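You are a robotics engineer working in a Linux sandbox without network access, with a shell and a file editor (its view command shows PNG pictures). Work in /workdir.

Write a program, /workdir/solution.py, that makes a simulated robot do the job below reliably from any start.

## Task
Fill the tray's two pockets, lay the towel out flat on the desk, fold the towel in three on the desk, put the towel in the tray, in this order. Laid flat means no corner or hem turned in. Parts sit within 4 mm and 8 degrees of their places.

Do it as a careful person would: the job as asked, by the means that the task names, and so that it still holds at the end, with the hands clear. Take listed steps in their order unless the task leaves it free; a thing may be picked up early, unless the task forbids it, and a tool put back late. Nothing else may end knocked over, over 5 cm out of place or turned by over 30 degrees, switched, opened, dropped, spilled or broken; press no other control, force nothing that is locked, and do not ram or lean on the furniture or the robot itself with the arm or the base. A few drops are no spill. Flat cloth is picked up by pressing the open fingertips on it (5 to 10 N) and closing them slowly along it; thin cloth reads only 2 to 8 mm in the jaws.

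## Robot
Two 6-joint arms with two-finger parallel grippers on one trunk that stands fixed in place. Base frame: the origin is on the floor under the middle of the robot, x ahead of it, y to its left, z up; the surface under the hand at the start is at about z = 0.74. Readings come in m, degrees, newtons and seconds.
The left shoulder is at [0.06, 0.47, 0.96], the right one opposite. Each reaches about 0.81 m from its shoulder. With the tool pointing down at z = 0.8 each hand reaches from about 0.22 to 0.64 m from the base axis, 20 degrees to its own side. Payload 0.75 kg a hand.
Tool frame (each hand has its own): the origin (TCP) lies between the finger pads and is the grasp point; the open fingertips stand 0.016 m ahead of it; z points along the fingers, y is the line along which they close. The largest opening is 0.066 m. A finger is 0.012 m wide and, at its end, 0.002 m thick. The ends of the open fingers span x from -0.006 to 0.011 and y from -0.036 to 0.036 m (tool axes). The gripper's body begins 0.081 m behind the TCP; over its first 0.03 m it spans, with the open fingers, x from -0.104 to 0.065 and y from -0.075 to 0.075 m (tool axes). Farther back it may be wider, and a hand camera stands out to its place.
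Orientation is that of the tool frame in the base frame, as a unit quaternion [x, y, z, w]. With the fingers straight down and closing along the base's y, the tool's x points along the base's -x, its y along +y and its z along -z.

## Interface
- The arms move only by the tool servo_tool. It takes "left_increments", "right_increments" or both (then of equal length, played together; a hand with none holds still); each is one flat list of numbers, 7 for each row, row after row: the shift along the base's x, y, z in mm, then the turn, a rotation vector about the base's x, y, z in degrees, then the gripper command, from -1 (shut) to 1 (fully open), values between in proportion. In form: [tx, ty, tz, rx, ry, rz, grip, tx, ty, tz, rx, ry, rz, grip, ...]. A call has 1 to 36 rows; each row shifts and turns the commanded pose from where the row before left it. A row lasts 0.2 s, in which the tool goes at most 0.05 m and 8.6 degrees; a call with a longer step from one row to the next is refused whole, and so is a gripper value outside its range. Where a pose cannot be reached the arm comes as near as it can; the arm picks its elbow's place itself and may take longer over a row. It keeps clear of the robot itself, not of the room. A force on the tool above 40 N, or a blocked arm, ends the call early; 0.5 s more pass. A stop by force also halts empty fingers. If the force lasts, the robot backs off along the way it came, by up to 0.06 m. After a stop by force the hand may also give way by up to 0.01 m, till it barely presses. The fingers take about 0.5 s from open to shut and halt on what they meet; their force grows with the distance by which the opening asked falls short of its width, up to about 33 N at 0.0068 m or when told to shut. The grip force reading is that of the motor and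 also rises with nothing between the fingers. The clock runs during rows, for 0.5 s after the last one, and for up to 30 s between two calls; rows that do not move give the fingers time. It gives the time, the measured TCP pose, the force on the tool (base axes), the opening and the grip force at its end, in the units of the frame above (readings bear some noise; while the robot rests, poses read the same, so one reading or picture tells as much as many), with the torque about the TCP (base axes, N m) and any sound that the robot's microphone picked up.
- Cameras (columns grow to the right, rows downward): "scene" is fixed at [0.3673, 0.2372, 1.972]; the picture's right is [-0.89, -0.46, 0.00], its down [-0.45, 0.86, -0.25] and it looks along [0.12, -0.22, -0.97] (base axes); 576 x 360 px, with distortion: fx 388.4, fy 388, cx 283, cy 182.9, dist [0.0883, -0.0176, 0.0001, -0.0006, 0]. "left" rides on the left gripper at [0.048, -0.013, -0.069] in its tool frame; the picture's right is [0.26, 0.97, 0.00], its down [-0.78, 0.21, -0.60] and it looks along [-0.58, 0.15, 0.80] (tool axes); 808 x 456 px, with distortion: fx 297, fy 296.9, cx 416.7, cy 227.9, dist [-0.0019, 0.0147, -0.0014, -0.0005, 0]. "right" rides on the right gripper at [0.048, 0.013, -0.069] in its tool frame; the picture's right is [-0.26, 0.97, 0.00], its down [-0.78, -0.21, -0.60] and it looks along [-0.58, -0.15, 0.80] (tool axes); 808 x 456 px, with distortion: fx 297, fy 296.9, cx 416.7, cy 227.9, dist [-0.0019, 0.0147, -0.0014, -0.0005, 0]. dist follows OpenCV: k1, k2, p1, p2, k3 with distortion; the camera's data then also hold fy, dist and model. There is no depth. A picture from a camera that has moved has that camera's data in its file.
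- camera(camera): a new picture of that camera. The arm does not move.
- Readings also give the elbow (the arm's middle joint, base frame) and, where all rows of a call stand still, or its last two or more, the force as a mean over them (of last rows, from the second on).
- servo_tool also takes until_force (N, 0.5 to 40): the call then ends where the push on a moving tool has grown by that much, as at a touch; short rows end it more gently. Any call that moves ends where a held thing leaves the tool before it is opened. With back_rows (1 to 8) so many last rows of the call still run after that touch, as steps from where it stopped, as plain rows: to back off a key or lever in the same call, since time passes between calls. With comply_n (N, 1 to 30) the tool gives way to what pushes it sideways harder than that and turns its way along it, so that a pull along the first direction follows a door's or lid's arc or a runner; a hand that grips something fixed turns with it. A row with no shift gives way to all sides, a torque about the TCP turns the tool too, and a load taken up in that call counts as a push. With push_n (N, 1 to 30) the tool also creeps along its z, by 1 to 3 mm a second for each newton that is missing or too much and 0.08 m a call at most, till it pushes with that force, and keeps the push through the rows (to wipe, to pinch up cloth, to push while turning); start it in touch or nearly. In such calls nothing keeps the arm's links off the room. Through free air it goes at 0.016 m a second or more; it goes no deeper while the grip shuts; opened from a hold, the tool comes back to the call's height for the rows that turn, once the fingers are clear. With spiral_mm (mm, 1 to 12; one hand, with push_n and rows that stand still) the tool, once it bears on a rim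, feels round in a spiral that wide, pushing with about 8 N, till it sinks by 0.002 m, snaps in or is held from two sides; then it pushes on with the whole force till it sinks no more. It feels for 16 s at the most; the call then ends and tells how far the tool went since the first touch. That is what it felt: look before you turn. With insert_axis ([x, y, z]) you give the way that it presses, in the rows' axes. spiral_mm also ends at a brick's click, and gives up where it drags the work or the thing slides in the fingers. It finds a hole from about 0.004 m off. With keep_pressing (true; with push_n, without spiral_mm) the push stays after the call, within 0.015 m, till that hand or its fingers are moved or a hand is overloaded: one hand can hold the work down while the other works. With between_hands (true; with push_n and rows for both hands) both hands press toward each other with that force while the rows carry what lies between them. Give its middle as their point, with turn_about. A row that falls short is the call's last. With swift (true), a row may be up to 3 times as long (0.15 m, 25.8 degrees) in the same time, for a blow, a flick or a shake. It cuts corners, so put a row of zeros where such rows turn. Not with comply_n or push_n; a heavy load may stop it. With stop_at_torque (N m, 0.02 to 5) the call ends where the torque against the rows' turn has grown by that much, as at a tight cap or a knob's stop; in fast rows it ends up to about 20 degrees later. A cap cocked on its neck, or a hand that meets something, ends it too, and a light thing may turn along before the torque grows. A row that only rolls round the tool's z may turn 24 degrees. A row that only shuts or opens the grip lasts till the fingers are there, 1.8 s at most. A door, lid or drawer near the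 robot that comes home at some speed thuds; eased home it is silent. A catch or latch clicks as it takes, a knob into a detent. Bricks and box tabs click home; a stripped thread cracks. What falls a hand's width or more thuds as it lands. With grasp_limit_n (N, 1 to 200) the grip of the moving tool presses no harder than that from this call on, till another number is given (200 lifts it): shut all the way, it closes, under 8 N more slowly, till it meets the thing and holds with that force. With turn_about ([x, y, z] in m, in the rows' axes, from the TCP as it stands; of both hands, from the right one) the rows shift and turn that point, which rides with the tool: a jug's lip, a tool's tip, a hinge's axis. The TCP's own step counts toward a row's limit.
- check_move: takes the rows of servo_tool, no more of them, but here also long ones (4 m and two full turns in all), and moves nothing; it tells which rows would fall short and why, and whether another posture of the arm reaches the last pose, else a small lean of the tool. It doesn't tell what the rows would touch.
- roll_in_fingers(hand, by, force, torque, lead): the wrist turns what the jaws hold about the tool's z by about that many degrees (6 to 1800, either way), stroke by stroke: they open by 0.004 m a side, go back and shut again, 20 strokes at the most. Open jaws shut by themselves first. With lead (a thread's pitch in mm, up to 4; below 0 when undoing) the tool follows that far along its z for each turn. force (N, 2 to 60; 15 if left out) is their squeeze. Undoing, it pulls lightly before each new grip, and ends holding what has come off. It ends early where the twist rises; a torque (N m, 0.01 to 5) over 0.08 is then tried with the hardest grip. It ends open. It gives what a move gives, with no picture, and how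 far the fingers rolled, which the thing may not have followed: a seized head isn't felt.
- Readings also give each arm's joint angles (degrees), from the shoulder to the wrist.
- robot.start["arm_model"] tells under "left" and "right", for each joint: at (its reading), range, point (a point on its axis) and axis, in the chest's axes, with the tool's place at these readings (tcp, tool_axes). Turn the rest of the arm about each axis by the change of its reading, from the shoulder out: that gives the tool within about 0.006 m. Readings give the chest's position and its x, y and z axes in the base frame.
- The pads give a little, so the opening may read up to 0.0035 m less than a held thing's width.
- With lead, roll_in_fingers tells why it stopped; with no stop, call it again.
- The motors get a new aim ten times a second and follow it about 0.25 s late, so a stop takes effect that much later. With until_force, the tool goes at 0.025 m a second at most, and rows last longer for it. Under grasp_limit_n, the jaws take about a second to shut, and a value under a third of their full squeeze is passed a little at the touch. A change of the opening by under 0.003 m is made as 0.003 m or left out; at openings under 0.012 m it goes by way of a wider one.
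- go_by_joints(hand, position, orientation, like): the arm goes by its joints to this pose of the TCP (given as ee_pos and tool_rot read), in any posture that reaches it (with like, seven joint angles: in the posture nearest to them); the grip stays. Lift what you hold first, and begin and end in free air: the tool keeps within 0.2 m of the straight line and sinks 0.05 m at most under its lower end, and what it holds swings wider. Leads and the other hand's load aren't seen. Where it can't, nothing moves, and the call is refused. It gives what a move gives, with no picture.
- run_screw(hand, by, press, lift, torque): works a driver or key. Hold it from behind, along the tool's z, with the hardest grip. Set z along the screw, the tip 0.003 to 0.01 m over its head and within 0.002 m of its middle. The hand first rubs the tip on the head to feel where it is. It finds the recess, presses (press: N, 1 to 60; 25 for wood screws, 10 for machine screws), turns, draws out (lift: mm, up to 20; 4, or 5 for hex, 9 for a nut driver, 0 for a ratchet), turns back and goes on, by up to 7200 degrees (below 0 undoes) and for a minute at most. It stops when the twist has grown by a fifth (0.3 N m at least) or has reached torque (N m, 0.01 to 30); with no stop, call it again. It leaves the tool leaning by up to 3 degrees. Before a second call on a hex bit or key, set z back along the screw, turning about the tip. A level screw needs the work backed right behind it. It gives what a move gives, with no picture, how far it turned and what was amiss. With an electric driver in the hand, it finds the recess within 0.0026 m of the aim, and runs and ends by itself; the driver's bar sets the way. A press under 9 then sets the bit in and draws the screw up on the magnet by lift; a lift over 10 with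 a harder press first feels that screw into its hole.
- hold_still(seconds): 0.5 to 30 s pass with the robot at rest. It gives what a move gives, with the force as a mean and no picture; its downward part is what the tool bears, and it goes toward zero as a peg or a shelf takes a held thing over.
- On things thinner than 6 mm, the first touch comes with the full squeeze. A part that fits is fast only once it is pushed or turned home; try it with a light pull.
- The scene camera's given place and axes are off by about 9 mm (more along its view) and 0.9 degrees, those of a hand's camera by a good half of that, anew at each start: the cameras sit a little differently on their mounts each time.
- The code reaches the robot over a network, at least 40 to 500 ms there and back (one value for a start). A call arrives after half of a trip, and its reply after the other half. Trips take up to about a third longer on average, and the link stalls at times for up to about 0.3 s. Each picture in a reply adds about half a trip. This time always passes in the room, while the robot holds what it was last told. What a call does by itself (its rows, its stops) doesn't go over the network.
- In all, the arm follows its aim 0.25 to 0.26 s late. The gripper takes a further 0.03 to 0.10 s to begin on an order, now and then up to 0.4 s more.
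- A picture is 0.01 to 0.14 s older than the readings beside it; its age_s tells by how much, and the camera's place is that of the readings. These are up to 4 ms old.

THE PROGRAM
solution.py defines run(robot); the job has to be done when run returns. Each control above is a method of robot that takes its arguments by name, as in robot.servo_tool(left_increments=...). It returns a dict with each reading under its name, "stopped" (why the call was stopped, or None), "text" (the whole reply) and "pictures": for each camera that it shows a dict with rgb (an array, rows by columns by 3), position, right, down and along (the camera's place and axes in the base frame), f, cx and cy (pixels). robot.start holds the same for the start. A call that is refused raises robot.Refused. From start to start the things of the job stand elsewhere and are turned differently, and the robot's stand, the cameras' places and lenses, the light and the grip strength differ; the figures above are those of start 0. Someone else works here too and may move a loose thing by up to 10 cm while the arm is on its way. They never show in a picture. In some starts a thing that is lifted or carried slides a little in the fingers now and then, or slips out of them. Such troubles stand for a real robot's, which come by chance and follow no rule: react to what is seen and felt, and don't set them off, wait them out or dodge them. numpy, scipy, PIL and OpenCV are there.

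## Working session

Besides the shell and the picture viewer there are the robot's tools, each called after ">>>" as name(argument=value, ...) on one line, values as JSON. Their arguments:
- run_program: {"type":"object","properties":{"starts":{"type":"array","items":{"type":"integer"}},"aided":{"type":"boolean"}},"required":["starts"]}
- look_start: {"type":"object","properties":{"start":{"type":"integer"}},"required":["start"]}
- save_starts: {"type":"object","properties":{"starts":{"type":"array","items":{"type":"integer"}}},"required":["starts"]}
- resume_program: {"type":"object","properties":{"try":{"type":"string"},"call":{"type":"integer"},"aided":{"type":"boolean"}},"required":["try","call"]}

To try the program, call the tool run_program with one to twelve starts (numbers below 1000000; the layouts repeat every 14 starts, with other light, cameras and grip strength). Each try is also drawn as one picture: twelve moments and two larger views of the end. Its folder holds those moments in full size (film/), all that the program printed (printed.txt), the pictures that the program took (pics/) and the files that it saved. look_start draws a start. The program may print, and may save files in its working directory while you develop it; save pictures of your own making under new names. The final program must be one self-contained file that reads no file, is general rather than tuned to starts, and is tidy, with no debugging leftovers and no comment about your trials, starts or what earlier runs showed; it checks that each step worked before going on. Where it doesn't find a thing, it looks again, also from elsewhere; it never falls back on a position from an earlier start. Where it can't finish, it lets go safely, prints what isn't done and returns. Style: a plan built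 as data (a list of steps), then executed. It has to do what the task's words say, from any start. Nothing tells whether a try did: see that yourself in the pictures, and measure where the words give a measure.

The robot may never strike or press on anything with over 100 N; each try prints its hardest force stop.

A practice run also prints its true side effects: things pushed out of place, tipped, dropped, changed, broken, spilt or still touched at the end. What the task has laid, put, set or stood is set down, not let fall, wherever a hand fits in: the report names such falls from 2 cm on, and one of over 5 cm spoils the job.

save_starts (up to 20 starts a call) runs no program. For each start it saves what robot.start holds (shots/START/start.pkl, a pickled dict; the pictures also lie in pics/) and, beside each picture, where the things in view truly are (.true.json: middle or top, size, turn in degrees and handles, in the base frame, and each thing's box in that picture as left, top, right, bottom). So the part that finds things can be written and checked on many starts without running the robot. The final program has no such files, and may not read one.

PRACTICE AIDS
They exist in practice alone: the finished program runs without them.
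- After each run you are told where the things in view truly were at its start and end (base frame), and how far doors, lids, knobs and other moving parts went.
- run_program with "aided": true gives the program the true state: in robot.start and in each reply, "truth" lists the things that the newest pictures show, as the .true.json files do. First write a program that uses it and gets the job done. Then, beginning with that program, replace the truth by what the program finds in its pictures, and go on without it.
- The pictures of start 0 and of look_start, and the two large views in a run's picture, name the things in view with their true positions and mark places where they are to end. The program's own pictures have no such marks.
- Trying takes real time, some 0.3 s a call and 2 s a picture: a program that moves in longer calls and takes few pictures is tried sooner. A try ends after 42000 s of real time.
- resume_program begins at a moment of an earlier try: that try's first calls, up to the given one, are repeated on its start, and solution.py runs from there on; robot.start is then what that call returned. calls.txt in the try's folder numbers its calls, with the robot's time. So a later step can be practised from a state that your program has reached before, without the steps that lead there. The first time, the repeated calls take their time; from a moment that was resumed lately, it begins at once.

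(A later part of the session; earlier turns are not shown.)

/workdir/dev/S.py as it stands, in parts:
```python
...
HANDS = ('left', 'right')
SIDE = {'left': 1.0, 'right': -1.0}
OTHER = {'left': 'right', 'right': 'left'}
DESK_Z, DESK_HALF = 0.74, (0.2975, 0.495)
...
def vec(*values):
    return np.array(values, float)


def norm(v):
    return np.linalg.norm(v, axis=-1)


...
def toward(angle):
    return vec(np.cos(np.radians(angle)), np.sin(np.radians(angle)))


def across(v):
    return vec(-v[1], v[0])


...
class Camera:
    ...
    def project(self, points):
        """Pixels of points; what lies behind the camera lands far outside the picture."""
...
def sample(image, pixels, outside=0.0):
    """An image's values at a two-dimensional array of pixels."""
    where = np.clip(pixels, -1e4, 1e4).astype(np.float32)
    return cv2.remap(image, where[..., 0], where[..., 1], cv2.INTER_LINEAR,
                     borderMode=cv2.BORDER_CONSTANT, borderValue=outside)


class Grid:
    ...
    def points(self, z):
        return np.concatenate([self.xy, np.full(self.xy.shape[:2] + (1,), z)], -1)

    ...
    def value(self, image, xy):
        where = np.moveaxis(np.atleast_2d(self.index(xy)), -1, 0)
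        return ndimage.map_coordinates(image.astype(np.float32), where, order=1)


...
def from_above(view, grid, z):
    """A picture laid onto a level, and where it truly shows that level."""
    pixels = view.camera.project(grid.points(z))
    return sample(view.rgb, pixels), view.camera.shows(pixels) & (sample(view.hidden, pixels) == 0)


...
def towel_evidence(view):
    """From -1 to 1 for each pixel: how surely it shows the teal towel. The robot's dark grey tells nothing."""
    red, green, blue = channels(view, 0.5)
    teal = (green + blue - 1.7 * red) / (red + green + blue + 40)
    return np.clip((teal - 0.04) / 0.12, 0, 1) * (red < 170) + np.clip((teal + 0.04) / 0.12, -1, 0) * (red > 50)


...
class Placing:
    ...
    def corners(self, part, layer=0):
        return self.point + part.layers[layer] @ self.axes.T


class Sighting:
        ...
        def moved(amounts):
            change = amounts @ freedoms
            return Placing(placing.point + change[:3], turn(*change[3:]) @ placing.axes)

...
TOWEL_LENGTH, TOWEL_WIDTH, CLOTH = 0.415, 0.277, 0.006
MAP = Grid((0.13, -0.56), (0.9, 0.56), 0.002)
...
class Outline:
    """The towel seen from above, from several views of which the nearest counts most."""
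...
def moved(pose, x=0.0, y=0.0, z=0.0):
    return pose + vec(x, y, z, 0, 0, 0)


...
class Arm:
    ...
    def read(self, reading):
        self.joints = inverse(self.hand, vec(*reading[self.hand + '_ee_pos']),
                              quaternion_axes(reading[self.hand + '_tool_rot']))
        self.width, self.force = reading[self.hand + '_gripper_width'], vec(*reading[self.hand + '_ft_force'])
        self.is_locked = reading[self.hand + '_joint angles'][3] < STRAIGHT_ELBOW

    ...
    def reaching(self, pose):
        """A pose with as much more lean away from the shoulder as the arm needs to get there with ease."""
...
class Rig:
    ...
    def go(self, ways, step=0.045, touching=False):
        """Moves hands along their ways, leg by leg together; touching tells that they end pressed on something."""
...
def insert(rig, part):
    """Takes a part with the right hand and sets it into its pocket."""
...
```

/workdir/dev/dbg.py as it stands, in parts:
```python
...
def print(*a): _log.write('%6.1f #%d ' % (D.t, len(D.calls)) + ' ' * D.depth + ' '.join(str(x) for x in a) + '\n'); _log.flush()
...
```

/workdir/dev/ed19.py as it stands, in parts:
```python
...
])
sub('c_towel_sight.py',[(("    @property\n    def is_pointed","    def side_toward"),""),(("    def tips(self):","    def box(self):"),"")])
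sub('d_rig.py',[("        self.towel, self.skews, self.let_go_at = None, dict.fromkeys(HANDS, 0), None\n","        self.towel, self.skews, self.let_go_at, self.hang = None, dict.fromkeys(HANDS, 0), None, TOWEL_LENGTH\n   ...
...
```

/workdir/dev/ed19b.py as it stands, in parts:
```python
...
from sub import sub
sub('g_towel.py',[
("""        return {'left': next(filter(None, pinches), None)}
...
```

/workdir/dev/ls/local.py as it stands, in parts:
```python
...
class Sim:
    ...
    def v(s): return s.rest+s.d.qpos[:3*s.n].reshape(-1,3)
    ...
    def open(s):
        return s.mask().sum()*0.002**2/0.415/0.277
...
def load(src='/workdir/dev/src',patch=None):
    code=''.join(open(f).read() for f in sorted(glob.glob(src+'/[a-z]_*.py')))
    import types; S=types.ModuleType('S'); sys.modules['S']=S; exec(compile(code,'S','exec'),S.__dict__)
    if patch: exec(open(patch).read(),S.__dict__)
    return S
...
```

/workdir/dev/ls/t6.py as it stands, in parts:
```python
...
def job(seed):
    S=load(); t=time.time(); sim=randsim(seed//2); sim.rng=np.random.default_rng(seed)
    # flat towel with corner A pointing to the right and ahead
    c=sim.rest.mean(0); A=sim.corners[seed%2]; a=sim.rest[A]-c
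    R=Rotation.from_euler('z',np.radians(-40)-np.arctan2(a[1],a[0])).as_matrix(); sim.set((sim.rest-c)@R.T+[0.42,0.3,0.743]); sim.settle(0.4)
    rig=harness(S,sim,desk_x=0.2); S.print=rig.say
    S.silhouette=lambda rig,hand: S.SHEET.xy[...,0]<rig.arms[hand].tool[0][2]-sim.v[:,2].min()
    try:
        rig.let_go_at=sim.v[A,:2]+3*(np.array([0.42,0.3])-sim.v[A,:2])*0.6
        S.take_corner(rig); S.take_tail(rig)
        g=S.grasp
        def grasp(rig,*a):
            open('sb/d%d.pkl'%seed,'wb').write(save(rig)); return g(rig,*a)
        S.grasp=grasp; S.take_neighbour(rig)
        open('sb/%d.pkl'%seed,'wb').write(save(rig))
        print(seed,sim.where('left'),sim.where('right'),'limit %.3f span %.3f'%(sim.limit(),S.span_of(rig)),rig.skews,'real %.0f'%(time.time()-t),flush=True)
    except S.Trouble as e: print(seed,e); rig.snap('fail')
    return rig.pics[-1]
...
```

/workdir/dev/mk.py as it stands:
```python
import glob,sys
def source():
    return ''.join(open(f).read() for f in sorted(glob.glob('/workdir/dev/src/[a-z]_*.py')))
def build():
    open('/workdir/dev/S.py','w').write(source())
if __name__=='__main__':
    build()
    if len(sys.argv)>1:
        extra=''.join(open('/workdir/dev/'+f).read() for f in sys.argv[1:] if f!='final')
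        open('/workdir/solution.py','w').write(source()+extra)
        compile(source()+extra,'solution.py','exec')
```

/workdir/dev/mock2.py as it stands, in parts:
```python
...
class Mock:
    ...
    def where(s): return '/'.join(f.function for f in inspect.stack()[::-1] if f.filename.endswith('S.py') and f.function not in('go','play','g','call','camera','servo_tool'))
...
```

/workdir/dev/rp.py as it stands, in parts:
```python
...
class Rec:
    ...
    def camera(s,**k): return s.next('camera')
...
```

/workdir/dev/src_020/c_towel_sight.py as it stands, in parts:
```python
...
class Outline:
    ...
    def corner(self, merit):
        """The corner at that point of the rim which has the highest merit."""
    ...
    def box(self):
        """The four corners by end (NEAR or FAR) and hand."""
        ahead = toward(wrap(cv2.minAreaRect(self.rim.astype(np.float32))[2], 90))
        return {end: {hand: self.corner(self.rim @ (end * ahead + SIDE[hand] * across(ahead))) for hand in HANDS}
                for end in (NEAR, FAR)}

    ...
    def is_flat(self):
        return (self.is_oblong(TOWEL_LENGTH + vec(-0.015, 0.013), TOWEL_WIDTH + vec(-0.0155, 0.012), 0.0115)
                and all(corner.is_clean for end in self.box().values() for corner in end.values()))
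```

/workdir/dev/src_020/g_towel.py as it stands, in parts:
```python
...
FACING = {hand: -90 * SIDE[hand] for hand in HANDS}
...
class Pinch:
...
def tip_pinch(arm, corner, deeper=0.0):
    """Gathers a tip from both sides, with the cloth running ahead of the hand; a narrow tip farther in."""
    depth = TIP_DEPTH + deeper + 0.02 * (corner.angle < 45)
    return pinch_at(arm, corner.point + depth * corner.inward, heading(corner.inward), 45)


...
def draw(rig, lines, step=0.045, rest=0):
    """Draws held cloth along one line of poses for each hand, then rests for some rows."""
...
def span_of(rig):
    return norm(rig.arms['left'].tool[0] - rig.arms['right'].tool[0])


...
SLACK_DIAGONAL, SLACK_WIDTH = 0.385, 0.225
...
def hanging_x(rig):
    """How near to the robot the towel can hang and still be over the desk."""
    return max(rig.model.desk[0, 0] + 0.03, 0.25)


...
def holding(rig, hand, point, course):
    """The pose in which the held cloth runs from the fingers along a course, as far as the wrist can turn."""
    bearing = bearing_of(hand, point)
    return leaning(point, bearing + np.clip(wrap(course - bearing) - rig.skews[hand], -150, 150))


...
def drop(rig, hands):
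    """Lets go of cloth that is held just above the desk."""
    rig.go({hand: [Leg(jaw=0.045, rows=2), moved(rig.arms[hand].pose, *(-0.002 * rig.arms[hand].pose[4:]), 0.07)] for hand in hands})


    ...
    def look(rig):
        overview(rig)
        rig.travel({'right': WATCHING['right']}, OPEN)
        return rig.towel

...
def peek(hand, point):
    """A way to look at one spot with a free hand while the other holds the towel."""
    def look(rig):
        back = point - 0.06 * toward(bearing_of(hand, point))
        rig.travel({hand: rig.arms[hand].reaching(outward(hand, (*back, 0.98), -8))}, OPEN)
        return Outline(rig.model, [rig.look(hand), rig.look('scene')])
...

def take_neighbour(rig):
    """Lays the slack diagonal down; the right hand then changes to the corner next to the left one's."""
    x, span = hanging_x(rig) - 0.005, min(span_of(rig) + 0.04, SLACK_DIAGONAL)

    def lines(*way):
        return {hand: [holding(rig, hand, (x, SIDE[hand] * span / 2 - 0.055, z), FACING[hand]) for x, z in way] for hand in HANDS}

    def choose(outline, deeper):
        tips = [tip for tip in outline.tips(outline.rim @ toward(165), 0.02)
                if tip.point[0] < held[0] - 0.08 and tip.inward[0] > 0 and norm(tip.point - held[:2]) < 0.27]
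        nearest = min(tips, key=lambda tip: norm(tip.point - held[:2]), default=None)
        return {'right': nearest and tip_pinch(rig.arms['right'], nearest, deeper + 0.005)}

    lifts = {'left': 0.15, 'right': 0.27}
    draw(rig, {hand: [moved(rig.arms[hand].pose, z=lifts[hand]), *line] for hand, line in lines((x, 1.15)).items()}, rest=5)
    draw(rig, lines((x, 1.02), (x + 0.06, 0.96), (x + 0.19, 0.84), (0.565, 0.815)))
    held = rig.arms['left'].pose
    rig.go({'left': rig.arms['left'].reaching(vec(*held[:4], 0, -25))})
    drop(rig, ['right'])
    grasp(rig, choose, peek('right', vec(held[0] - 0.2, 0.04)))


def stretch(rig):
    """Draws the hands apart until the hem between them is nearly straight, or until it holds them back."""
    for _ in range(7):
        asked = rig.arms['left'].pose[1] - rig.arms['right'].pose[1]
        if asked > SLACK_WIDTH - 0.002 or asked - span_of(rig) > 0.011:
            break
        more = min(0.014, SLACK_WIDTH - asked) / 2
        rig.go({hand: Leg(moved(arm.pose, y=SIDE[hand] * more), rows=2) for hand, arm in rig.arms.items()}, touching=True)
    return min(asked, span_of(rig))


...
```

View /workdir/dev/v.png

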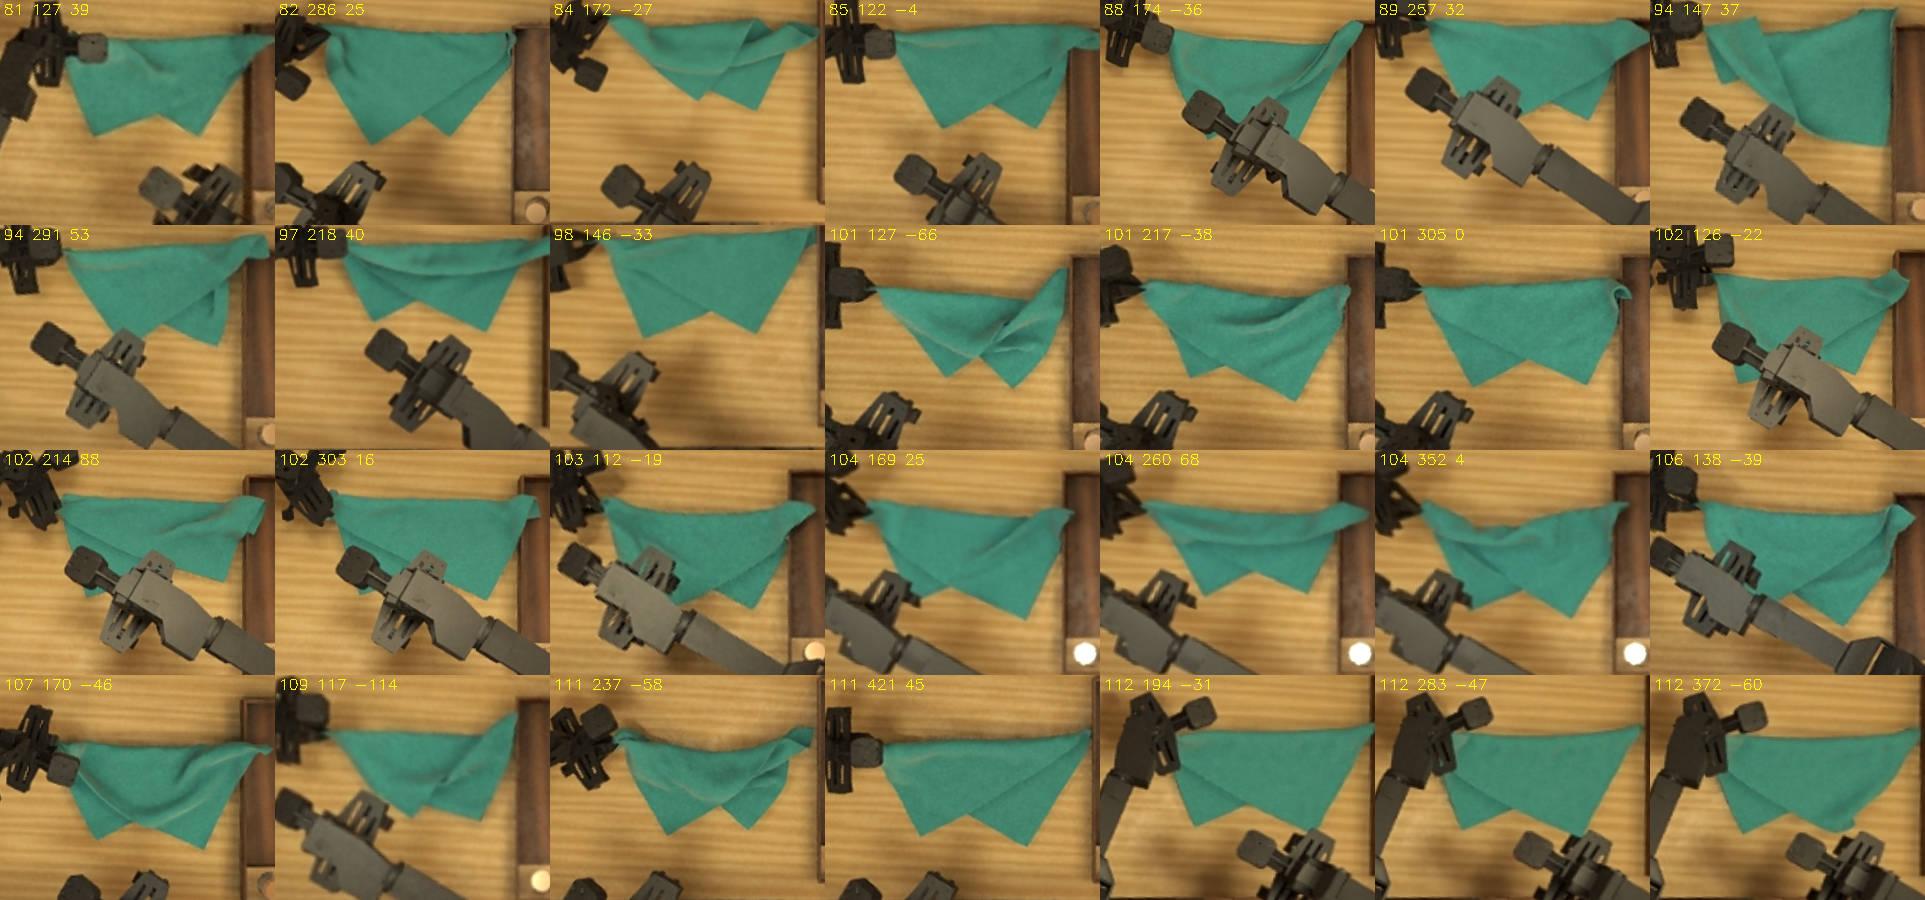

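```bash
cd /workdir && cat > dev/t53.py <<'EOF'
import pickle,cv2,numpy as np
out=pickle.load(open('/tmp/lay.pkl','rb')); ims=[]
for k,o in enumerate(out):
    im=o['ims'][0][10:190,20:260][::-1,::-1,::-1].copy(); im=cv2.resize(im,None,fx=0.85,fy=0.85,interpolation=cv2.INTER_AREA); cv2.putText(im,'%d: '%k+o['name'],(3,12),0,0.45,(0,255,255),1); ims.append(im)
while len(ims)%9: ims.append(ims[0]*0)
cv2.imwrite('/workdir/dev/v.png',np.vstack([np.hstack(ims[i:i+9]) for i in range(0,len(ims),9)]))
EOF
python3 dev/t53.py
```

```text
(no output)
```

View /workdir/dev/v.png

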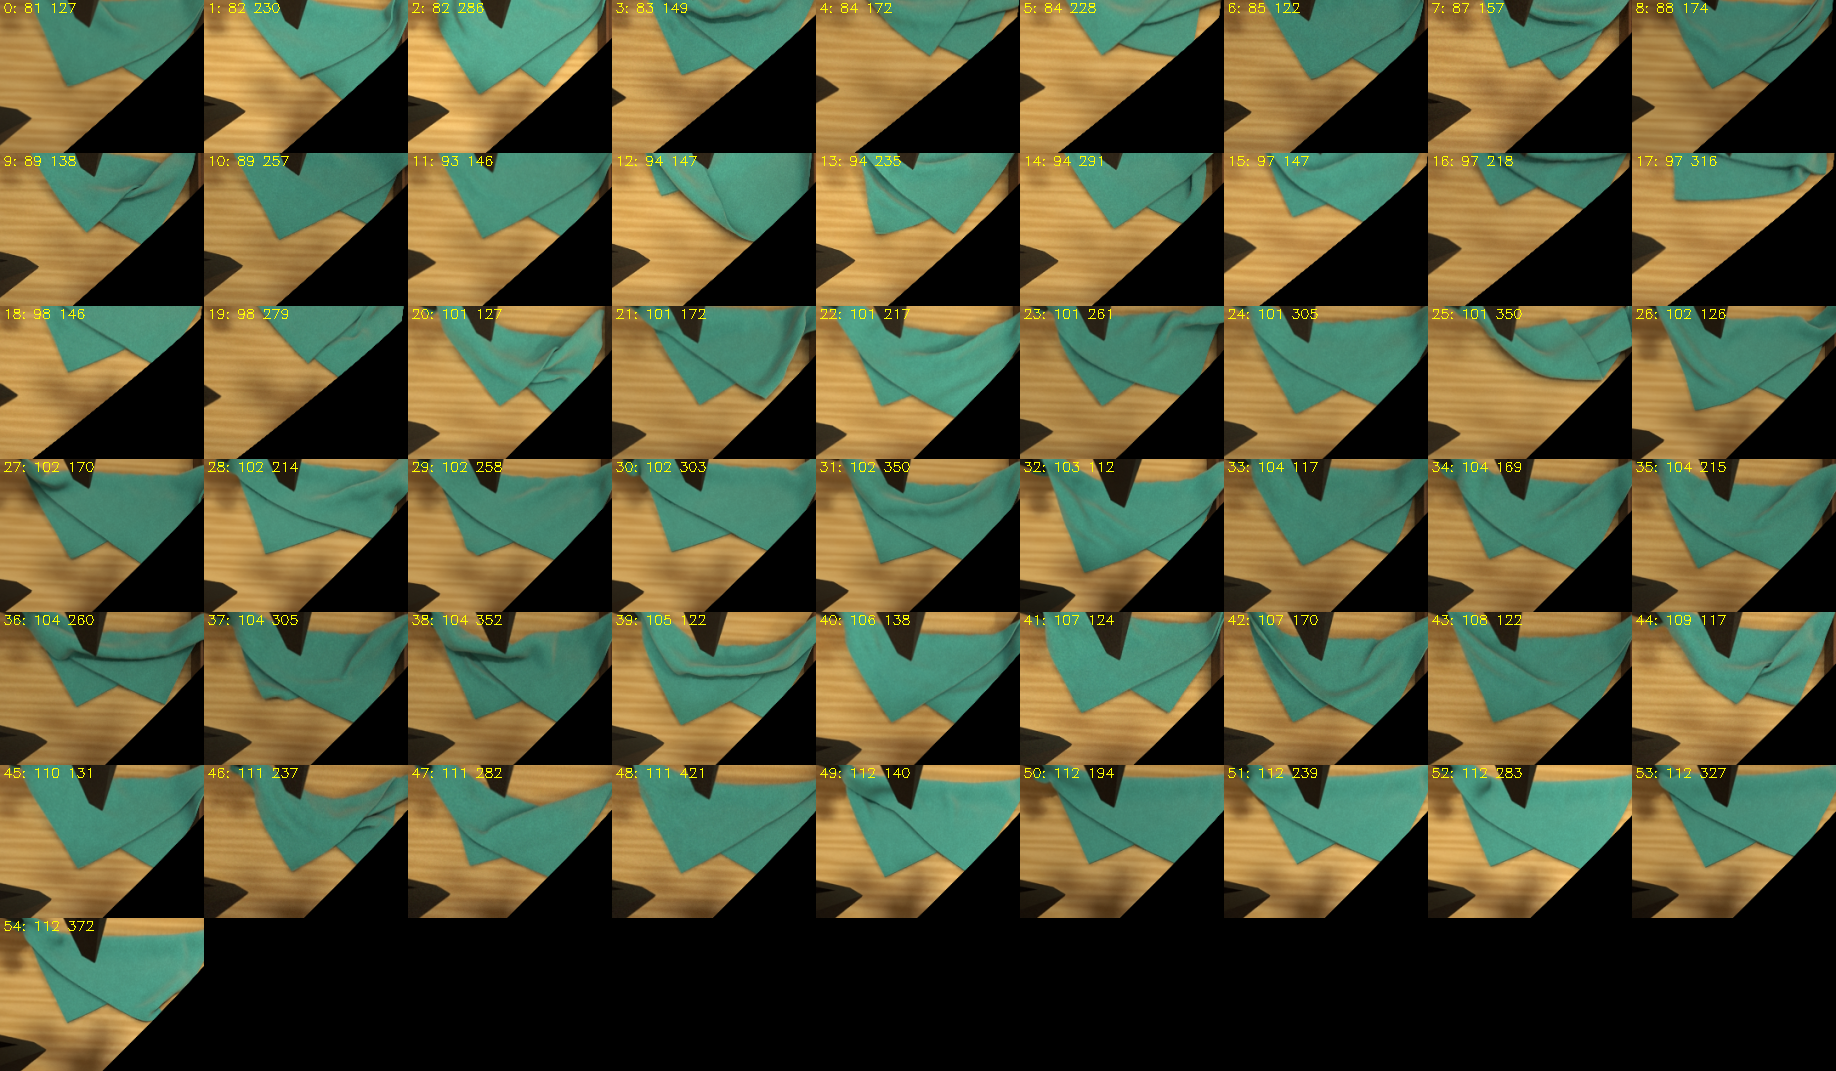

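```bash
cd /workdir && cat > dev/t54.py <<'EOF'
from rp import *
LAB='LLLRLLLRLLLL?RLRR?RLLRRRR?LRRRRRLLRRRRRLLLRLLLLRLRRRRRR'
out=pickle.load(open('/tmp/lay.pkl','rb'))
if not os.path.exists('/tmp/lay2.pkl'):
    V=[]
    for o in out:
        R=Rec(o['run']); m,va=R.view(o['call']-1); m,vb=R.view(o['call'],m); V.append((m,vb,Outline(m,[va,vb]).mask))
    pickle.dump(V,open('/tmp/lay2.pkl','wb'))
V=pickle.load(open('/tmp/lay2.pkl','rb'))
def scores(m,view,o,show=None):
    outline=Outline(m,[view])
    light=np.log(from_above(view,MAP,DESK_Z+CLOTH)[0][...,1]+10)
    cloth=sample(towel_evidence(view),view.camera.project(MAP.points(DESK_Z+CLOTH)))>0.5
    inner=ndimage.binary_erosion(cloth,iterations=4)
    held=o['held']; mid=vec(held[0]-0.13,-0.055); res={}
    for hand in HANDS:
        # the long hem of a flap that lies on top runs toward the other hand
        best=(0,None)
        for a in range(40,76,3):
            d=toward(-SIDE[hand]*a); n=across(d)
            P=mid+np.arange(-0.0,0.16,0.002)[:,None,None]*d+np.arange(-0.07,0.07,0.002)[None,:,None]*n
            L=MAP.value(light,P); ok=MAP.value(inner,P)>0.9
            ridge=-ndimage.gaussian_filter(L,(5,1.2),order=(0,2))*-1*ok
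            s=ndimage.uniform_filter1d(np.clip(ridge,-0.01,0.01),30,axis=0).max()
            if s>best[0]: best=(s,a)
        res[hand]=best
    return res,cloth,light
ok=0;n=0; ims=[]
for k,(o,(m,view,mask)) in enumerate(zip(out,V)):
    r,cloth,light=scores(m,view,o); vis=(cloth&mask).sum()/mask.sum()
    g='L' if r['left'][0]>r['right'][0] else 'R'
    print(k,LAB[k],g,'' if g==LAB[k] else 'XX','%.1f %.1f vis %.2f'%(1000*r['left'][0],1000*r['right'][0],vis),end=' | ')
    hp=(light-ndimage.gaussian_filter(light,4))*ndimage.binary_erosion(cloth,iterations=3); im=np.clip(128+1500*hp,0,255).astype(np.uint8)[90:260,140:380][::-1,::-1].copy()
    im=cv2.resize(im,None,fx=0.85,fy=0.85,interpolation=cv2.INTER_AREA); cv2.putText(im,'%d %s %s'%(k,LAB[k],g),(3,12),0,0.45,255,1); ims.append(im)
while len(ims)%9: ims.append(ims[0]*0)
cv2.imwrite('/workdir/dev/v.png',np.vstack([np.hstack(ims[i:i+9]) for i in range(0,len(ims),9)]))
EOF
cd dev && python3 t54.py
```

```text
0 L R XX 9.4 10.0 vis 0.76 | 1 L L  10.0 5.4 vis 0.76 | 2 L L  10.0 10.0 vis 0.86 | 3 R R  10.0 10.0 vis 0.74 | 4 L R XX 10.0 10.0 vis 0.78 | 5 L L  10.0 8.4 vis 0.76 | 6 L L  10.0 6.2 vis 0.81 | 7 R R  10.0 10.0 vis 0.81 | 8 L L  10.0 8.8 vis 0.71 | 9 L L  10.0 7.1 vis 0.74 | 10 L L  10.0 4.0 vis 0.73 | 11 L L  10.0 8.9 vis 0.80 | 12 ? R XX 6.4 10.0 vis 0.86 | 13 R R  10.0 10.0 vis 0.80 | 14 L L  10.0 5.0 vis 0.79 | 15 R R  10.0 10.0 vis 0.78 | 16 R R  10.0 10.0 vis 0.77 | 17 ? R XX 6.9 10.0 vis 0.80 | 18 R R  4.2 10.0 vis 0.82 | 19 L L  10.0 3.8 vis 0.82 | 20 L R XX 10.0 10.0 vis 0.82 | 21 R R  10.0 10.0 vis 0.78 | 22 R R  10.0 10.0 vis 0.82 | 23 R R  10.0 10.0 vis 0.83 | 24 R R  6.5 10.0 vis 0.82 | 25 ? R XX 10.0 10.0 vis 0.76 | 26 L L  10.0 4.9 vis 0.64 | 27 R R  3.5 7.2 vis 0.68 | 28 R R  10.0 10.0 vis 0.70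 | 29 R L XX 7.0 4.7 vis 0.68 | 30 R R  3.1 10.0 vis 0.71 | 31 R L XX 10.0 9.9 vis 0.65 | 32 L R XX 10.0 10.0 vis 0.73 | 33 L L  10.0 3.6 vis 0.80 | 34 R R  10.0 10.0 vis 0.82 | 35 R R  10.0 10.0 vis 0.82 | 36 R R  10.0 10.0 vis 0.79 | 37 R R  10.0 10.0 vis 0.82 | 38 R R  6.8 10.0 vis 0.81 | 39 L R XX 10.0 10.0 vis 0.81 | 40 L L  10.0 5.1 vis 0.80 | 41 L L  10.0 7.4 vis 0.72 | 42 R R  10.0 10.0 vis 0.78 | 43 L R XX 10.0 10.0 vis 0.70 | 44 L L  10.0 6.4 vis 0.81 | 45 L L  10.0 4.6 vis 0.74 | 46 L L  10.0 9.4 vis 0.79 | 47 R R  10.0 10.0 vis 0.83 | 48 L L  10.0 7.0 vis 0.81 | 49 R R  3.1 10.0 vis 0.81 | 50 R R  2.7 10.0 vis 0.80 | 51 R R  4.2 10.0 vis 0.80 | 52 R R  3.2 10.0 vis 0.78 | 53 R R  3.2 10.0 vis 0.80 | 54 R R  5.6 10.0 vis 0.80 | 
```

View /workdir/dev/v.png

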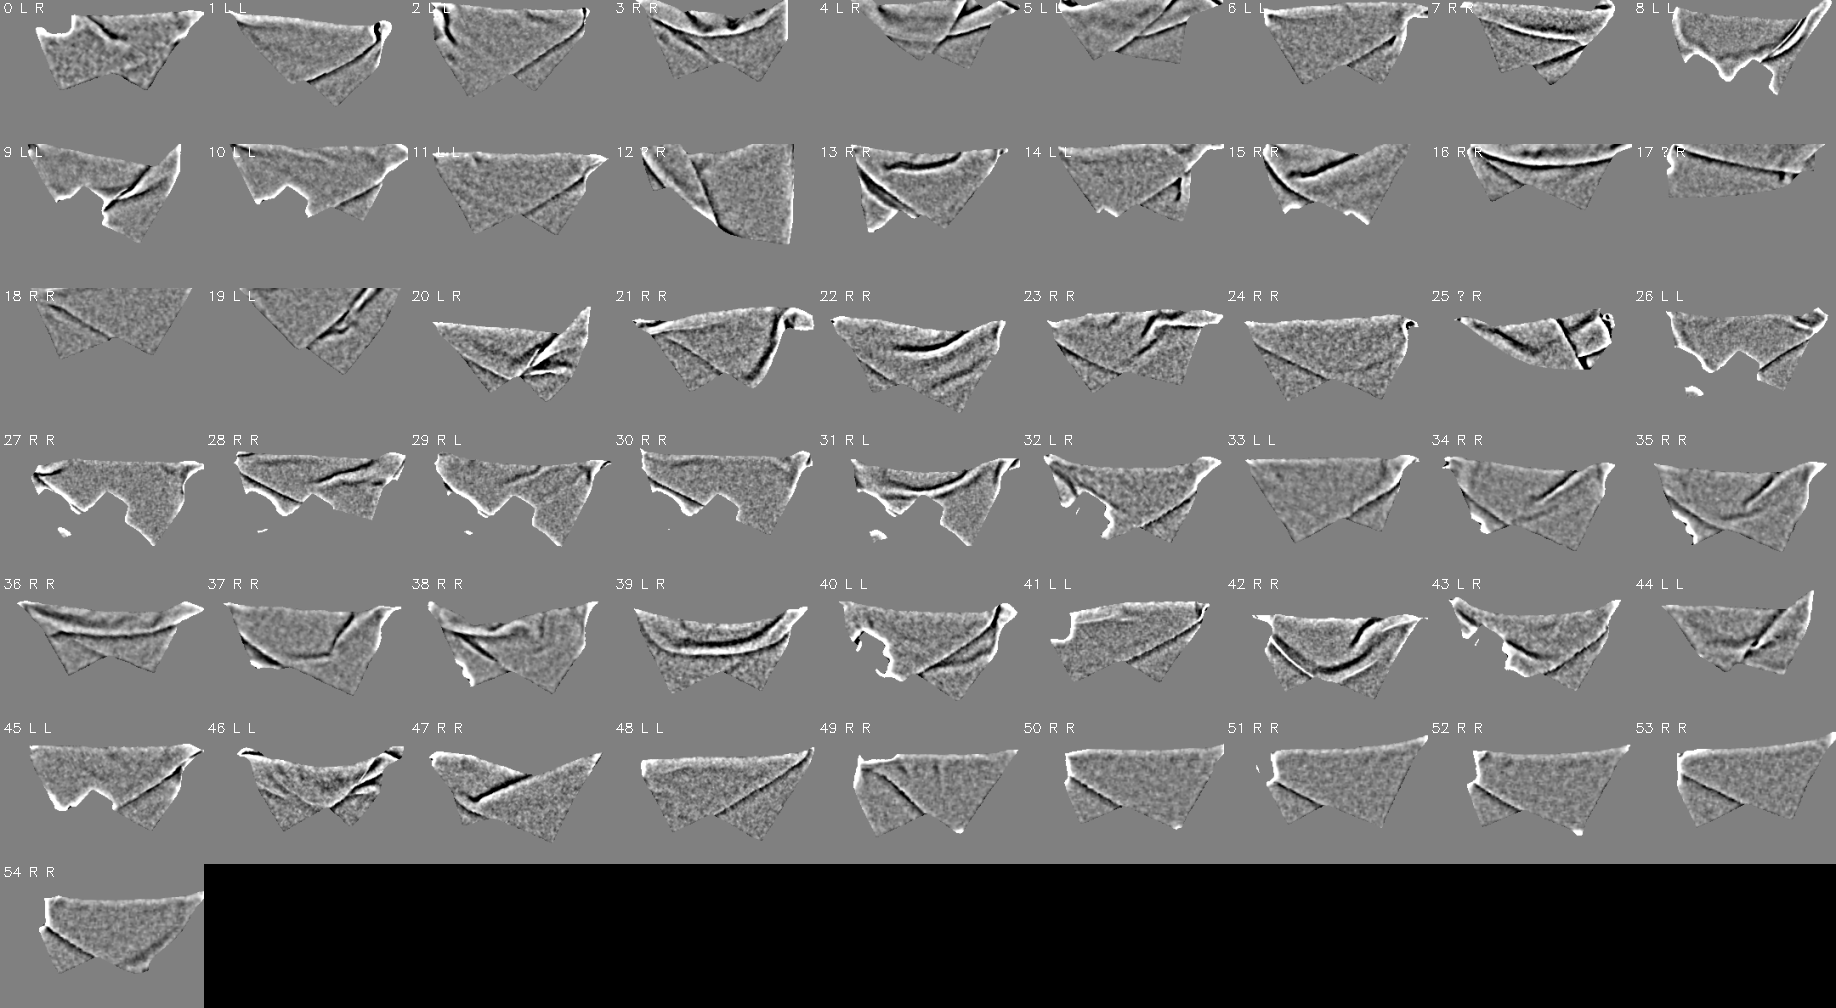

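```bash
cd /workdir && cat > dev/t55.py <<'EOF'
from rp import *
LAB='LLLRLLLRLLLL?RLRR?RLLRRRR?LRRRRRLLRRRRRLLLRLLLLRLRRRRRR'
out=pickle.load(open('/tmp/lay.pkl','rb')); V=pickle.load(open('/tmp/lay2.pkl','rb'))
def scores(m,view,mask,mid):
    columns=np.abs(MAP.ys-mid)<0.09; ys=MAP.ys[columns]
    front=ndimage.gaussian_filter1d(MAP.xs[mask[:,columns].argmax(0)],1.5)
    dent=front[8:-8]-(front[:-16]+front[16:])/2
    k=8+np.argmax(dent); notch=vec(front[k],ys[k])
    light=np.log(from_above(view,MAP,DESK_Z+CLOTH/2)[0][...,1]+10)
    cloth=sample(towel_evidence(view),view.camera.project(MAP.points(DESK_Z+CLOTH/2)))>0.5
    furrows=np.clip(ndimage.gaussian_laplace(light,1.4),-0.015,0.015)*ndimage.binary_erosion(cloth,iterations=3)
    res={}
    for hand in HANDS:
        res[hand]=max(MAP.value(furrows,notch+vec(x,0)+np.arange(0.008,0.07,0.002)[:,None]*toward(-SIDE[hand]*a)).mean() for a in range(36,81,3) for x in np.arange(-0.008,0.009,0.002))
    return res,notch,dent.max(),MAP.value(cloth,notch+vec(0.015,0))[0]
for k,(o,(m,view,mask)) in enumerate(zip(out,V)):
    r,notch,dent,vis=scores(m,view,mask,-0.055)
    g='L' if r['left']>r['right'] else 'R'
    print(k,LAB[k],g,'  ' if g==LAB[k] else 'XX','%.1f %.1f d%.0f %s'%(1000*r['left'],1000*r['right'],1000*dent,'' if vis>0.5 else 'hid'),end=' | ' if k%4<3 else '\n')
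EOF
cd dev && python3 t55.py
```

```text
0 L L    3.0 0.7 d6  | 1 L L    14.1 0.5 d8  | 2 L L    9.4 0.9 d9  | 3 R R    0.6 5.6 d7 
4 L L    10.0 2.5 d10  | 5 L L    11.1 0.8 d8  | 6 L L    9.2 1.9 d9  | 7 R L XX 13.0 2.1 d11 
8 L R XX -1.2 0.0 d17 hid | 9 L L    7.2 0.0 d10 hid | 10 L L    9.6 0.6 d7  | 11 L L    8.6 1.4 d8 
12 ? R XX 2.0 5.0 d0  | 13 R R    0.6 8.5 d8  | 14 L L    9.0 1.4 d8  | 15 R R    -0.9 0.0 d8 
16 R R    1.9 10.0 d7  | 17 ? R XX 0.8 0.9 d1  | 18 R R    1.4 7.5 d7  | 19 L L    11.6 0.2 d9 
20 L L    12.1 3.0 d10  | 21 R R    1.6 6.4 d7  | 22 R R    2.0 8.0 d6  | 23 R R    4.5 8.4 d6 
24 R R    2.0 9.4 d6  | 25 ? L XX 4.9 2.3 d1  | 26 L L    9.0 0.0 d8 hid | 27 R R    0.0 5.4 d8 hid
28 R L XX 0.3 0.1 d4  | 29 R R    -0.2 0.0 d17  | 30 R R    -0.0 5.2 d7 hid | 31 R L XX 0.2 0.0 d17 
32 L L    9.6 0.7 d7  | 33 L L    7.9 0.6 d6  | 34 R R    3.6 8.9 d6  | 35 R R    0.2 6.5 d6 
36 R R    2.0 4.9 d6  | 37 R R    0.6 11.2 d4  | 38 R R    0.7 4.6 d7  | 39 L L    5.2 3.4 d7 
40 L L    13.4 0.7 d9  | 41 L L    9.4 2.0 d7  | 42 R L XX 12.9 8.8 d7  | 43 L L    10.7 1.7 d6 
44 L L    8.9 1.9 d9  | 45 L L    8.7 0.1 d7  | 46 L L    12.7 3.1 d10  | 47 R R    1.4 8.9 d4 
48 L L    10.1 2.1 d7  | 49 R R    1.2 11.8 d7  | 50 R R    0.5 9.8 d6  | 51 R R    1.4 10.8 d7 
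52 R R    0.8 10.6 d6  | 53 R R    1.1 11.1 d6  | 54 R R    0.9 10.4 d7  | 
```

```bash
cd /workdir && cat > /tmp/ed4.py <<'EOF'
import sys; sys.path.insert(0,'dev'); from sub import sub
sub('c_towel_sight.py',[('''                and all(corner.is_clean for end in self.box().values() for corner in end.values()))
''','''                and all(corner.is_clean for end in self.box().values() for corner in end.values()))

    def upper_flap(self, y):
        """Of two flaps that point at the robot on both sides of y, the side of that whose hem runs on over the other."""
        columns = np.abs(MAP.ys - y) < 0.09
        front = ndimage.gaussian_filter1d(MAP.xs[self.mask[:, columns].argmax(0)], 1.5)
        deepest = 8 + np.argmax(2 * front[8:-8] - front[:-16] - front[16:])
        notch, run = vec(front[deepest], MAP.ys[columns][deepest]), np.arange(0.008, 0.07, MAP.cell)[:, None]
        lightness = np.log(from_above(self.views[0], MAP, self.z)[0][..., 1] + 10)
        furrows = np.clip(ndimage.gaussian_laplace(lightness, 1.4), -0.015, 0.015) * ndimage.binary_erosion(self.mask, iterations=3)
        return max(HANDS, key=lambda side: max(MAP.value(furrows, notch + vec(x, 0) + run * toward(-SIDE[side] * angle)).mean()
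                                               for angle in range(36, 81, 3) for x in np.linspace(-0.008, 0.008, 9)))
''')])
sub('g_towel.py',[
(('def take_neighbour(','def stretch('),'''def lay_diagonal(rig, span, y, lifts):
    """Lifts the towel by two opposite corners and lays it down about y, so that the other two point at the robot."""
    def lines(*way):
        return {hand: [holding(rig, hand, (x, y + SIDE[hand] * span / 2, z), FACING[hand]) for x, z in way] for hand in HANDS}

    x = hanging_x(rig) - 0.005
    draw(rig, {hand: [moved(rig.arms[hand].pose, z=lifts[hand]), *line] for hand, line in lines((x, 1.15)).items()}, rest=5)
    draw(rig, lines((x, 1.02), (x + 0.06, 0.96), (x + 0.19, 0.84), (0.565, 0.815)))


def take_neighbour(rig):
    """Lays the towel down folded along its diagonal; one hand then changes to the upper flap, which opens it like a book."""
    def choose(outline, deeper):
        tips = [tip for tip in outline.tips(outline.rim @ toward(165 * SIDE[holder]), 0.02)
                if tip.point[0] < held[0] - 0.08 and tip.inward[0] > 0 and norm(tip.point - held[:2]) < 0.27]
        nearest = min(tips, key=lambda tip: norm(tip.point - held[:2]), default=None)
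        return {taker: nearest and tip_pinch(rig.arms[taker], nearest, deeper)}

    span, aside = min(span_of(rig) + 0.04, SLACK_DIAGONAL), 0.055
    lay_diagonal(rig, span, -aside, {'left': 0.15, 'right': 0.27})
    holder = Outline(rig.model, [rig.look('scene')]).upper_flap(-aside)
    if holder == 'right':
        lay_diagonal(rig, span, aside, dict.fromkeys(HANDS, 0.1))
    taker, held = OTHER[holder], rig.arms[holder].pose
    rig.go({holder: rig.arms[holder].reaching(vec(*held[:4], 0, -25 * SIDE[holder]))})
    drop(rig, [taker])
    grasp(rig, choose, peek(taker, vec(held[0] - 0.2, 0.04 * SIDE[holder])))


'''),
])
EOF
python3 /tmp/ed4.py && cd dev/ls && python3 - <<'EOF'
s=open('t6.py').read()
s=s.replace("    try:\n","""    def upper(o,y):
        a=sim.where('left')[0]; b={0:1,1:0,2:3,3:2}[a]; d=(b+2)%4; v=sim.v
        near=lambda c: np.linalg.norm(sim.flat-sim.flat[sim.corners[c]],axis=1)<0.16
        P,Q=v[near(b)],v[near(d)]; D=np.linalg.norm(P[:,None,:2]-Q[None,:,:2],axis=-1); i,j=np.nonzero(D<0.02)
        return 'left' if not len(i) or np.mean(P[i,2]-Q[j,2])>0 else 'right'
    S.Outline.upper_flap=upper
    S.TIP_DEPTH=sim.rng.uniform(0.02,0.034)
    try:
""").replace("np.radians(-40)","np.radians(-40-seed*7%30)")
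open('t6.py','w').write(s)
EOF
rm sb/*; timeout 575 python3 t6.py "range(24)" | cut -c1-110
```

```text
0 (3, 32, 51) (2, 32, 46) limit 0.189 span 0.189 {'left': 10, 'right': 0} real 28
1 (1, 23, 46) (0, 23, 46) limit 0.189 span 0.189 {'left': 0, 'right': -15} real 30
2 (3, 23, 51) (2, 32, 46) limit 0.212 span 0.203 {'left': 25, 'right': 0} real 29
3 (1, 23, 46) (0, 23, 46) limit 0.235 span 0.212 {'left': 0, 'right': -10} real 28
4 (3, 23, 51) (2, 32, 46) limit 0.189 span 0.189 {'left': 15, 'right': 0} real 35
6 (3, 23, 51) (2, 23, 46) limit 0.189 span 0.189 {'left': 20, 'right': 0} real 36
5 the towel offers no hold where one is needed
7 (1, 23, 46) (0, 0, 69) limit 0.166 span 0.166 {'left': 0, 'right': -20} real 38
8 (3, 23, 51) (2, 23, 46) limit 0.212 span 0.204 {'left': 25, 'right': 0} real 35
9 (1, 23, 46) (0, 32, 408) limit 0.189 span 0.179 {'left': 0, 'right': 0} real 38
10 (3, 23, 51) (2, 46, 69) limit 0.189 span 0.179 {'left': 20, 'right': 0} real 26
11 (1, 23, 46) (0, 23, 32) limit 0.212 span 0.200 {'left': 0, 'right': -20} real 21
13 (1, 32, 51) (0, 23, 51) limit 0.190 span 0.187 {'left': 0, 'right': -15} real 27
12 (3, 23, 46) (2, 23, 46) limit 0.235 span 0.211 {'left': 10, 'right': 0} real 31
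14 (3, 23, 51) (2, 32, 46) limit 0.189 span 0.187 {'left': 25, 'right': 0} real 31
15 (2, 23, 51) (3, 32, 46) limit 0.189 span 0.189 {'left': 15, 'right': 0} real 38
16 (0, 23, 46) (1, 23, 51) limit 0.213 span 0.191 {'left': 15, 'right': -10} real 29
17 (1, 32, 46) (0, 23, 46) limit 0.189 span 0.189 {'left': 0, 'right': -5} real 33
18 (3, 23, 46) (2, 23, 69) limit 0.235 span 0.211 {'left': 5, 'right': 0} real 35
19 (1, 23, 46) (0, 23, 32) limit 0.212 span 0.199 {'left': 0, 'right': -20} real 27
21 (1, 23, 46) (0, 23, 46) limit 0.189 span 0.189 {'left': 0, 'right': -10} real 31
20 (3, 23, 32) (2, 23, 46) limit 0.235 span 0.206 {'left': 10, 'right': 0} real 37
23 (1, 23, 46) (0, 23, 46) limit 0.189 span 0.189 {'left': 0, 'right': -5} real 33
22 the towel offers no hold where one is needed
```

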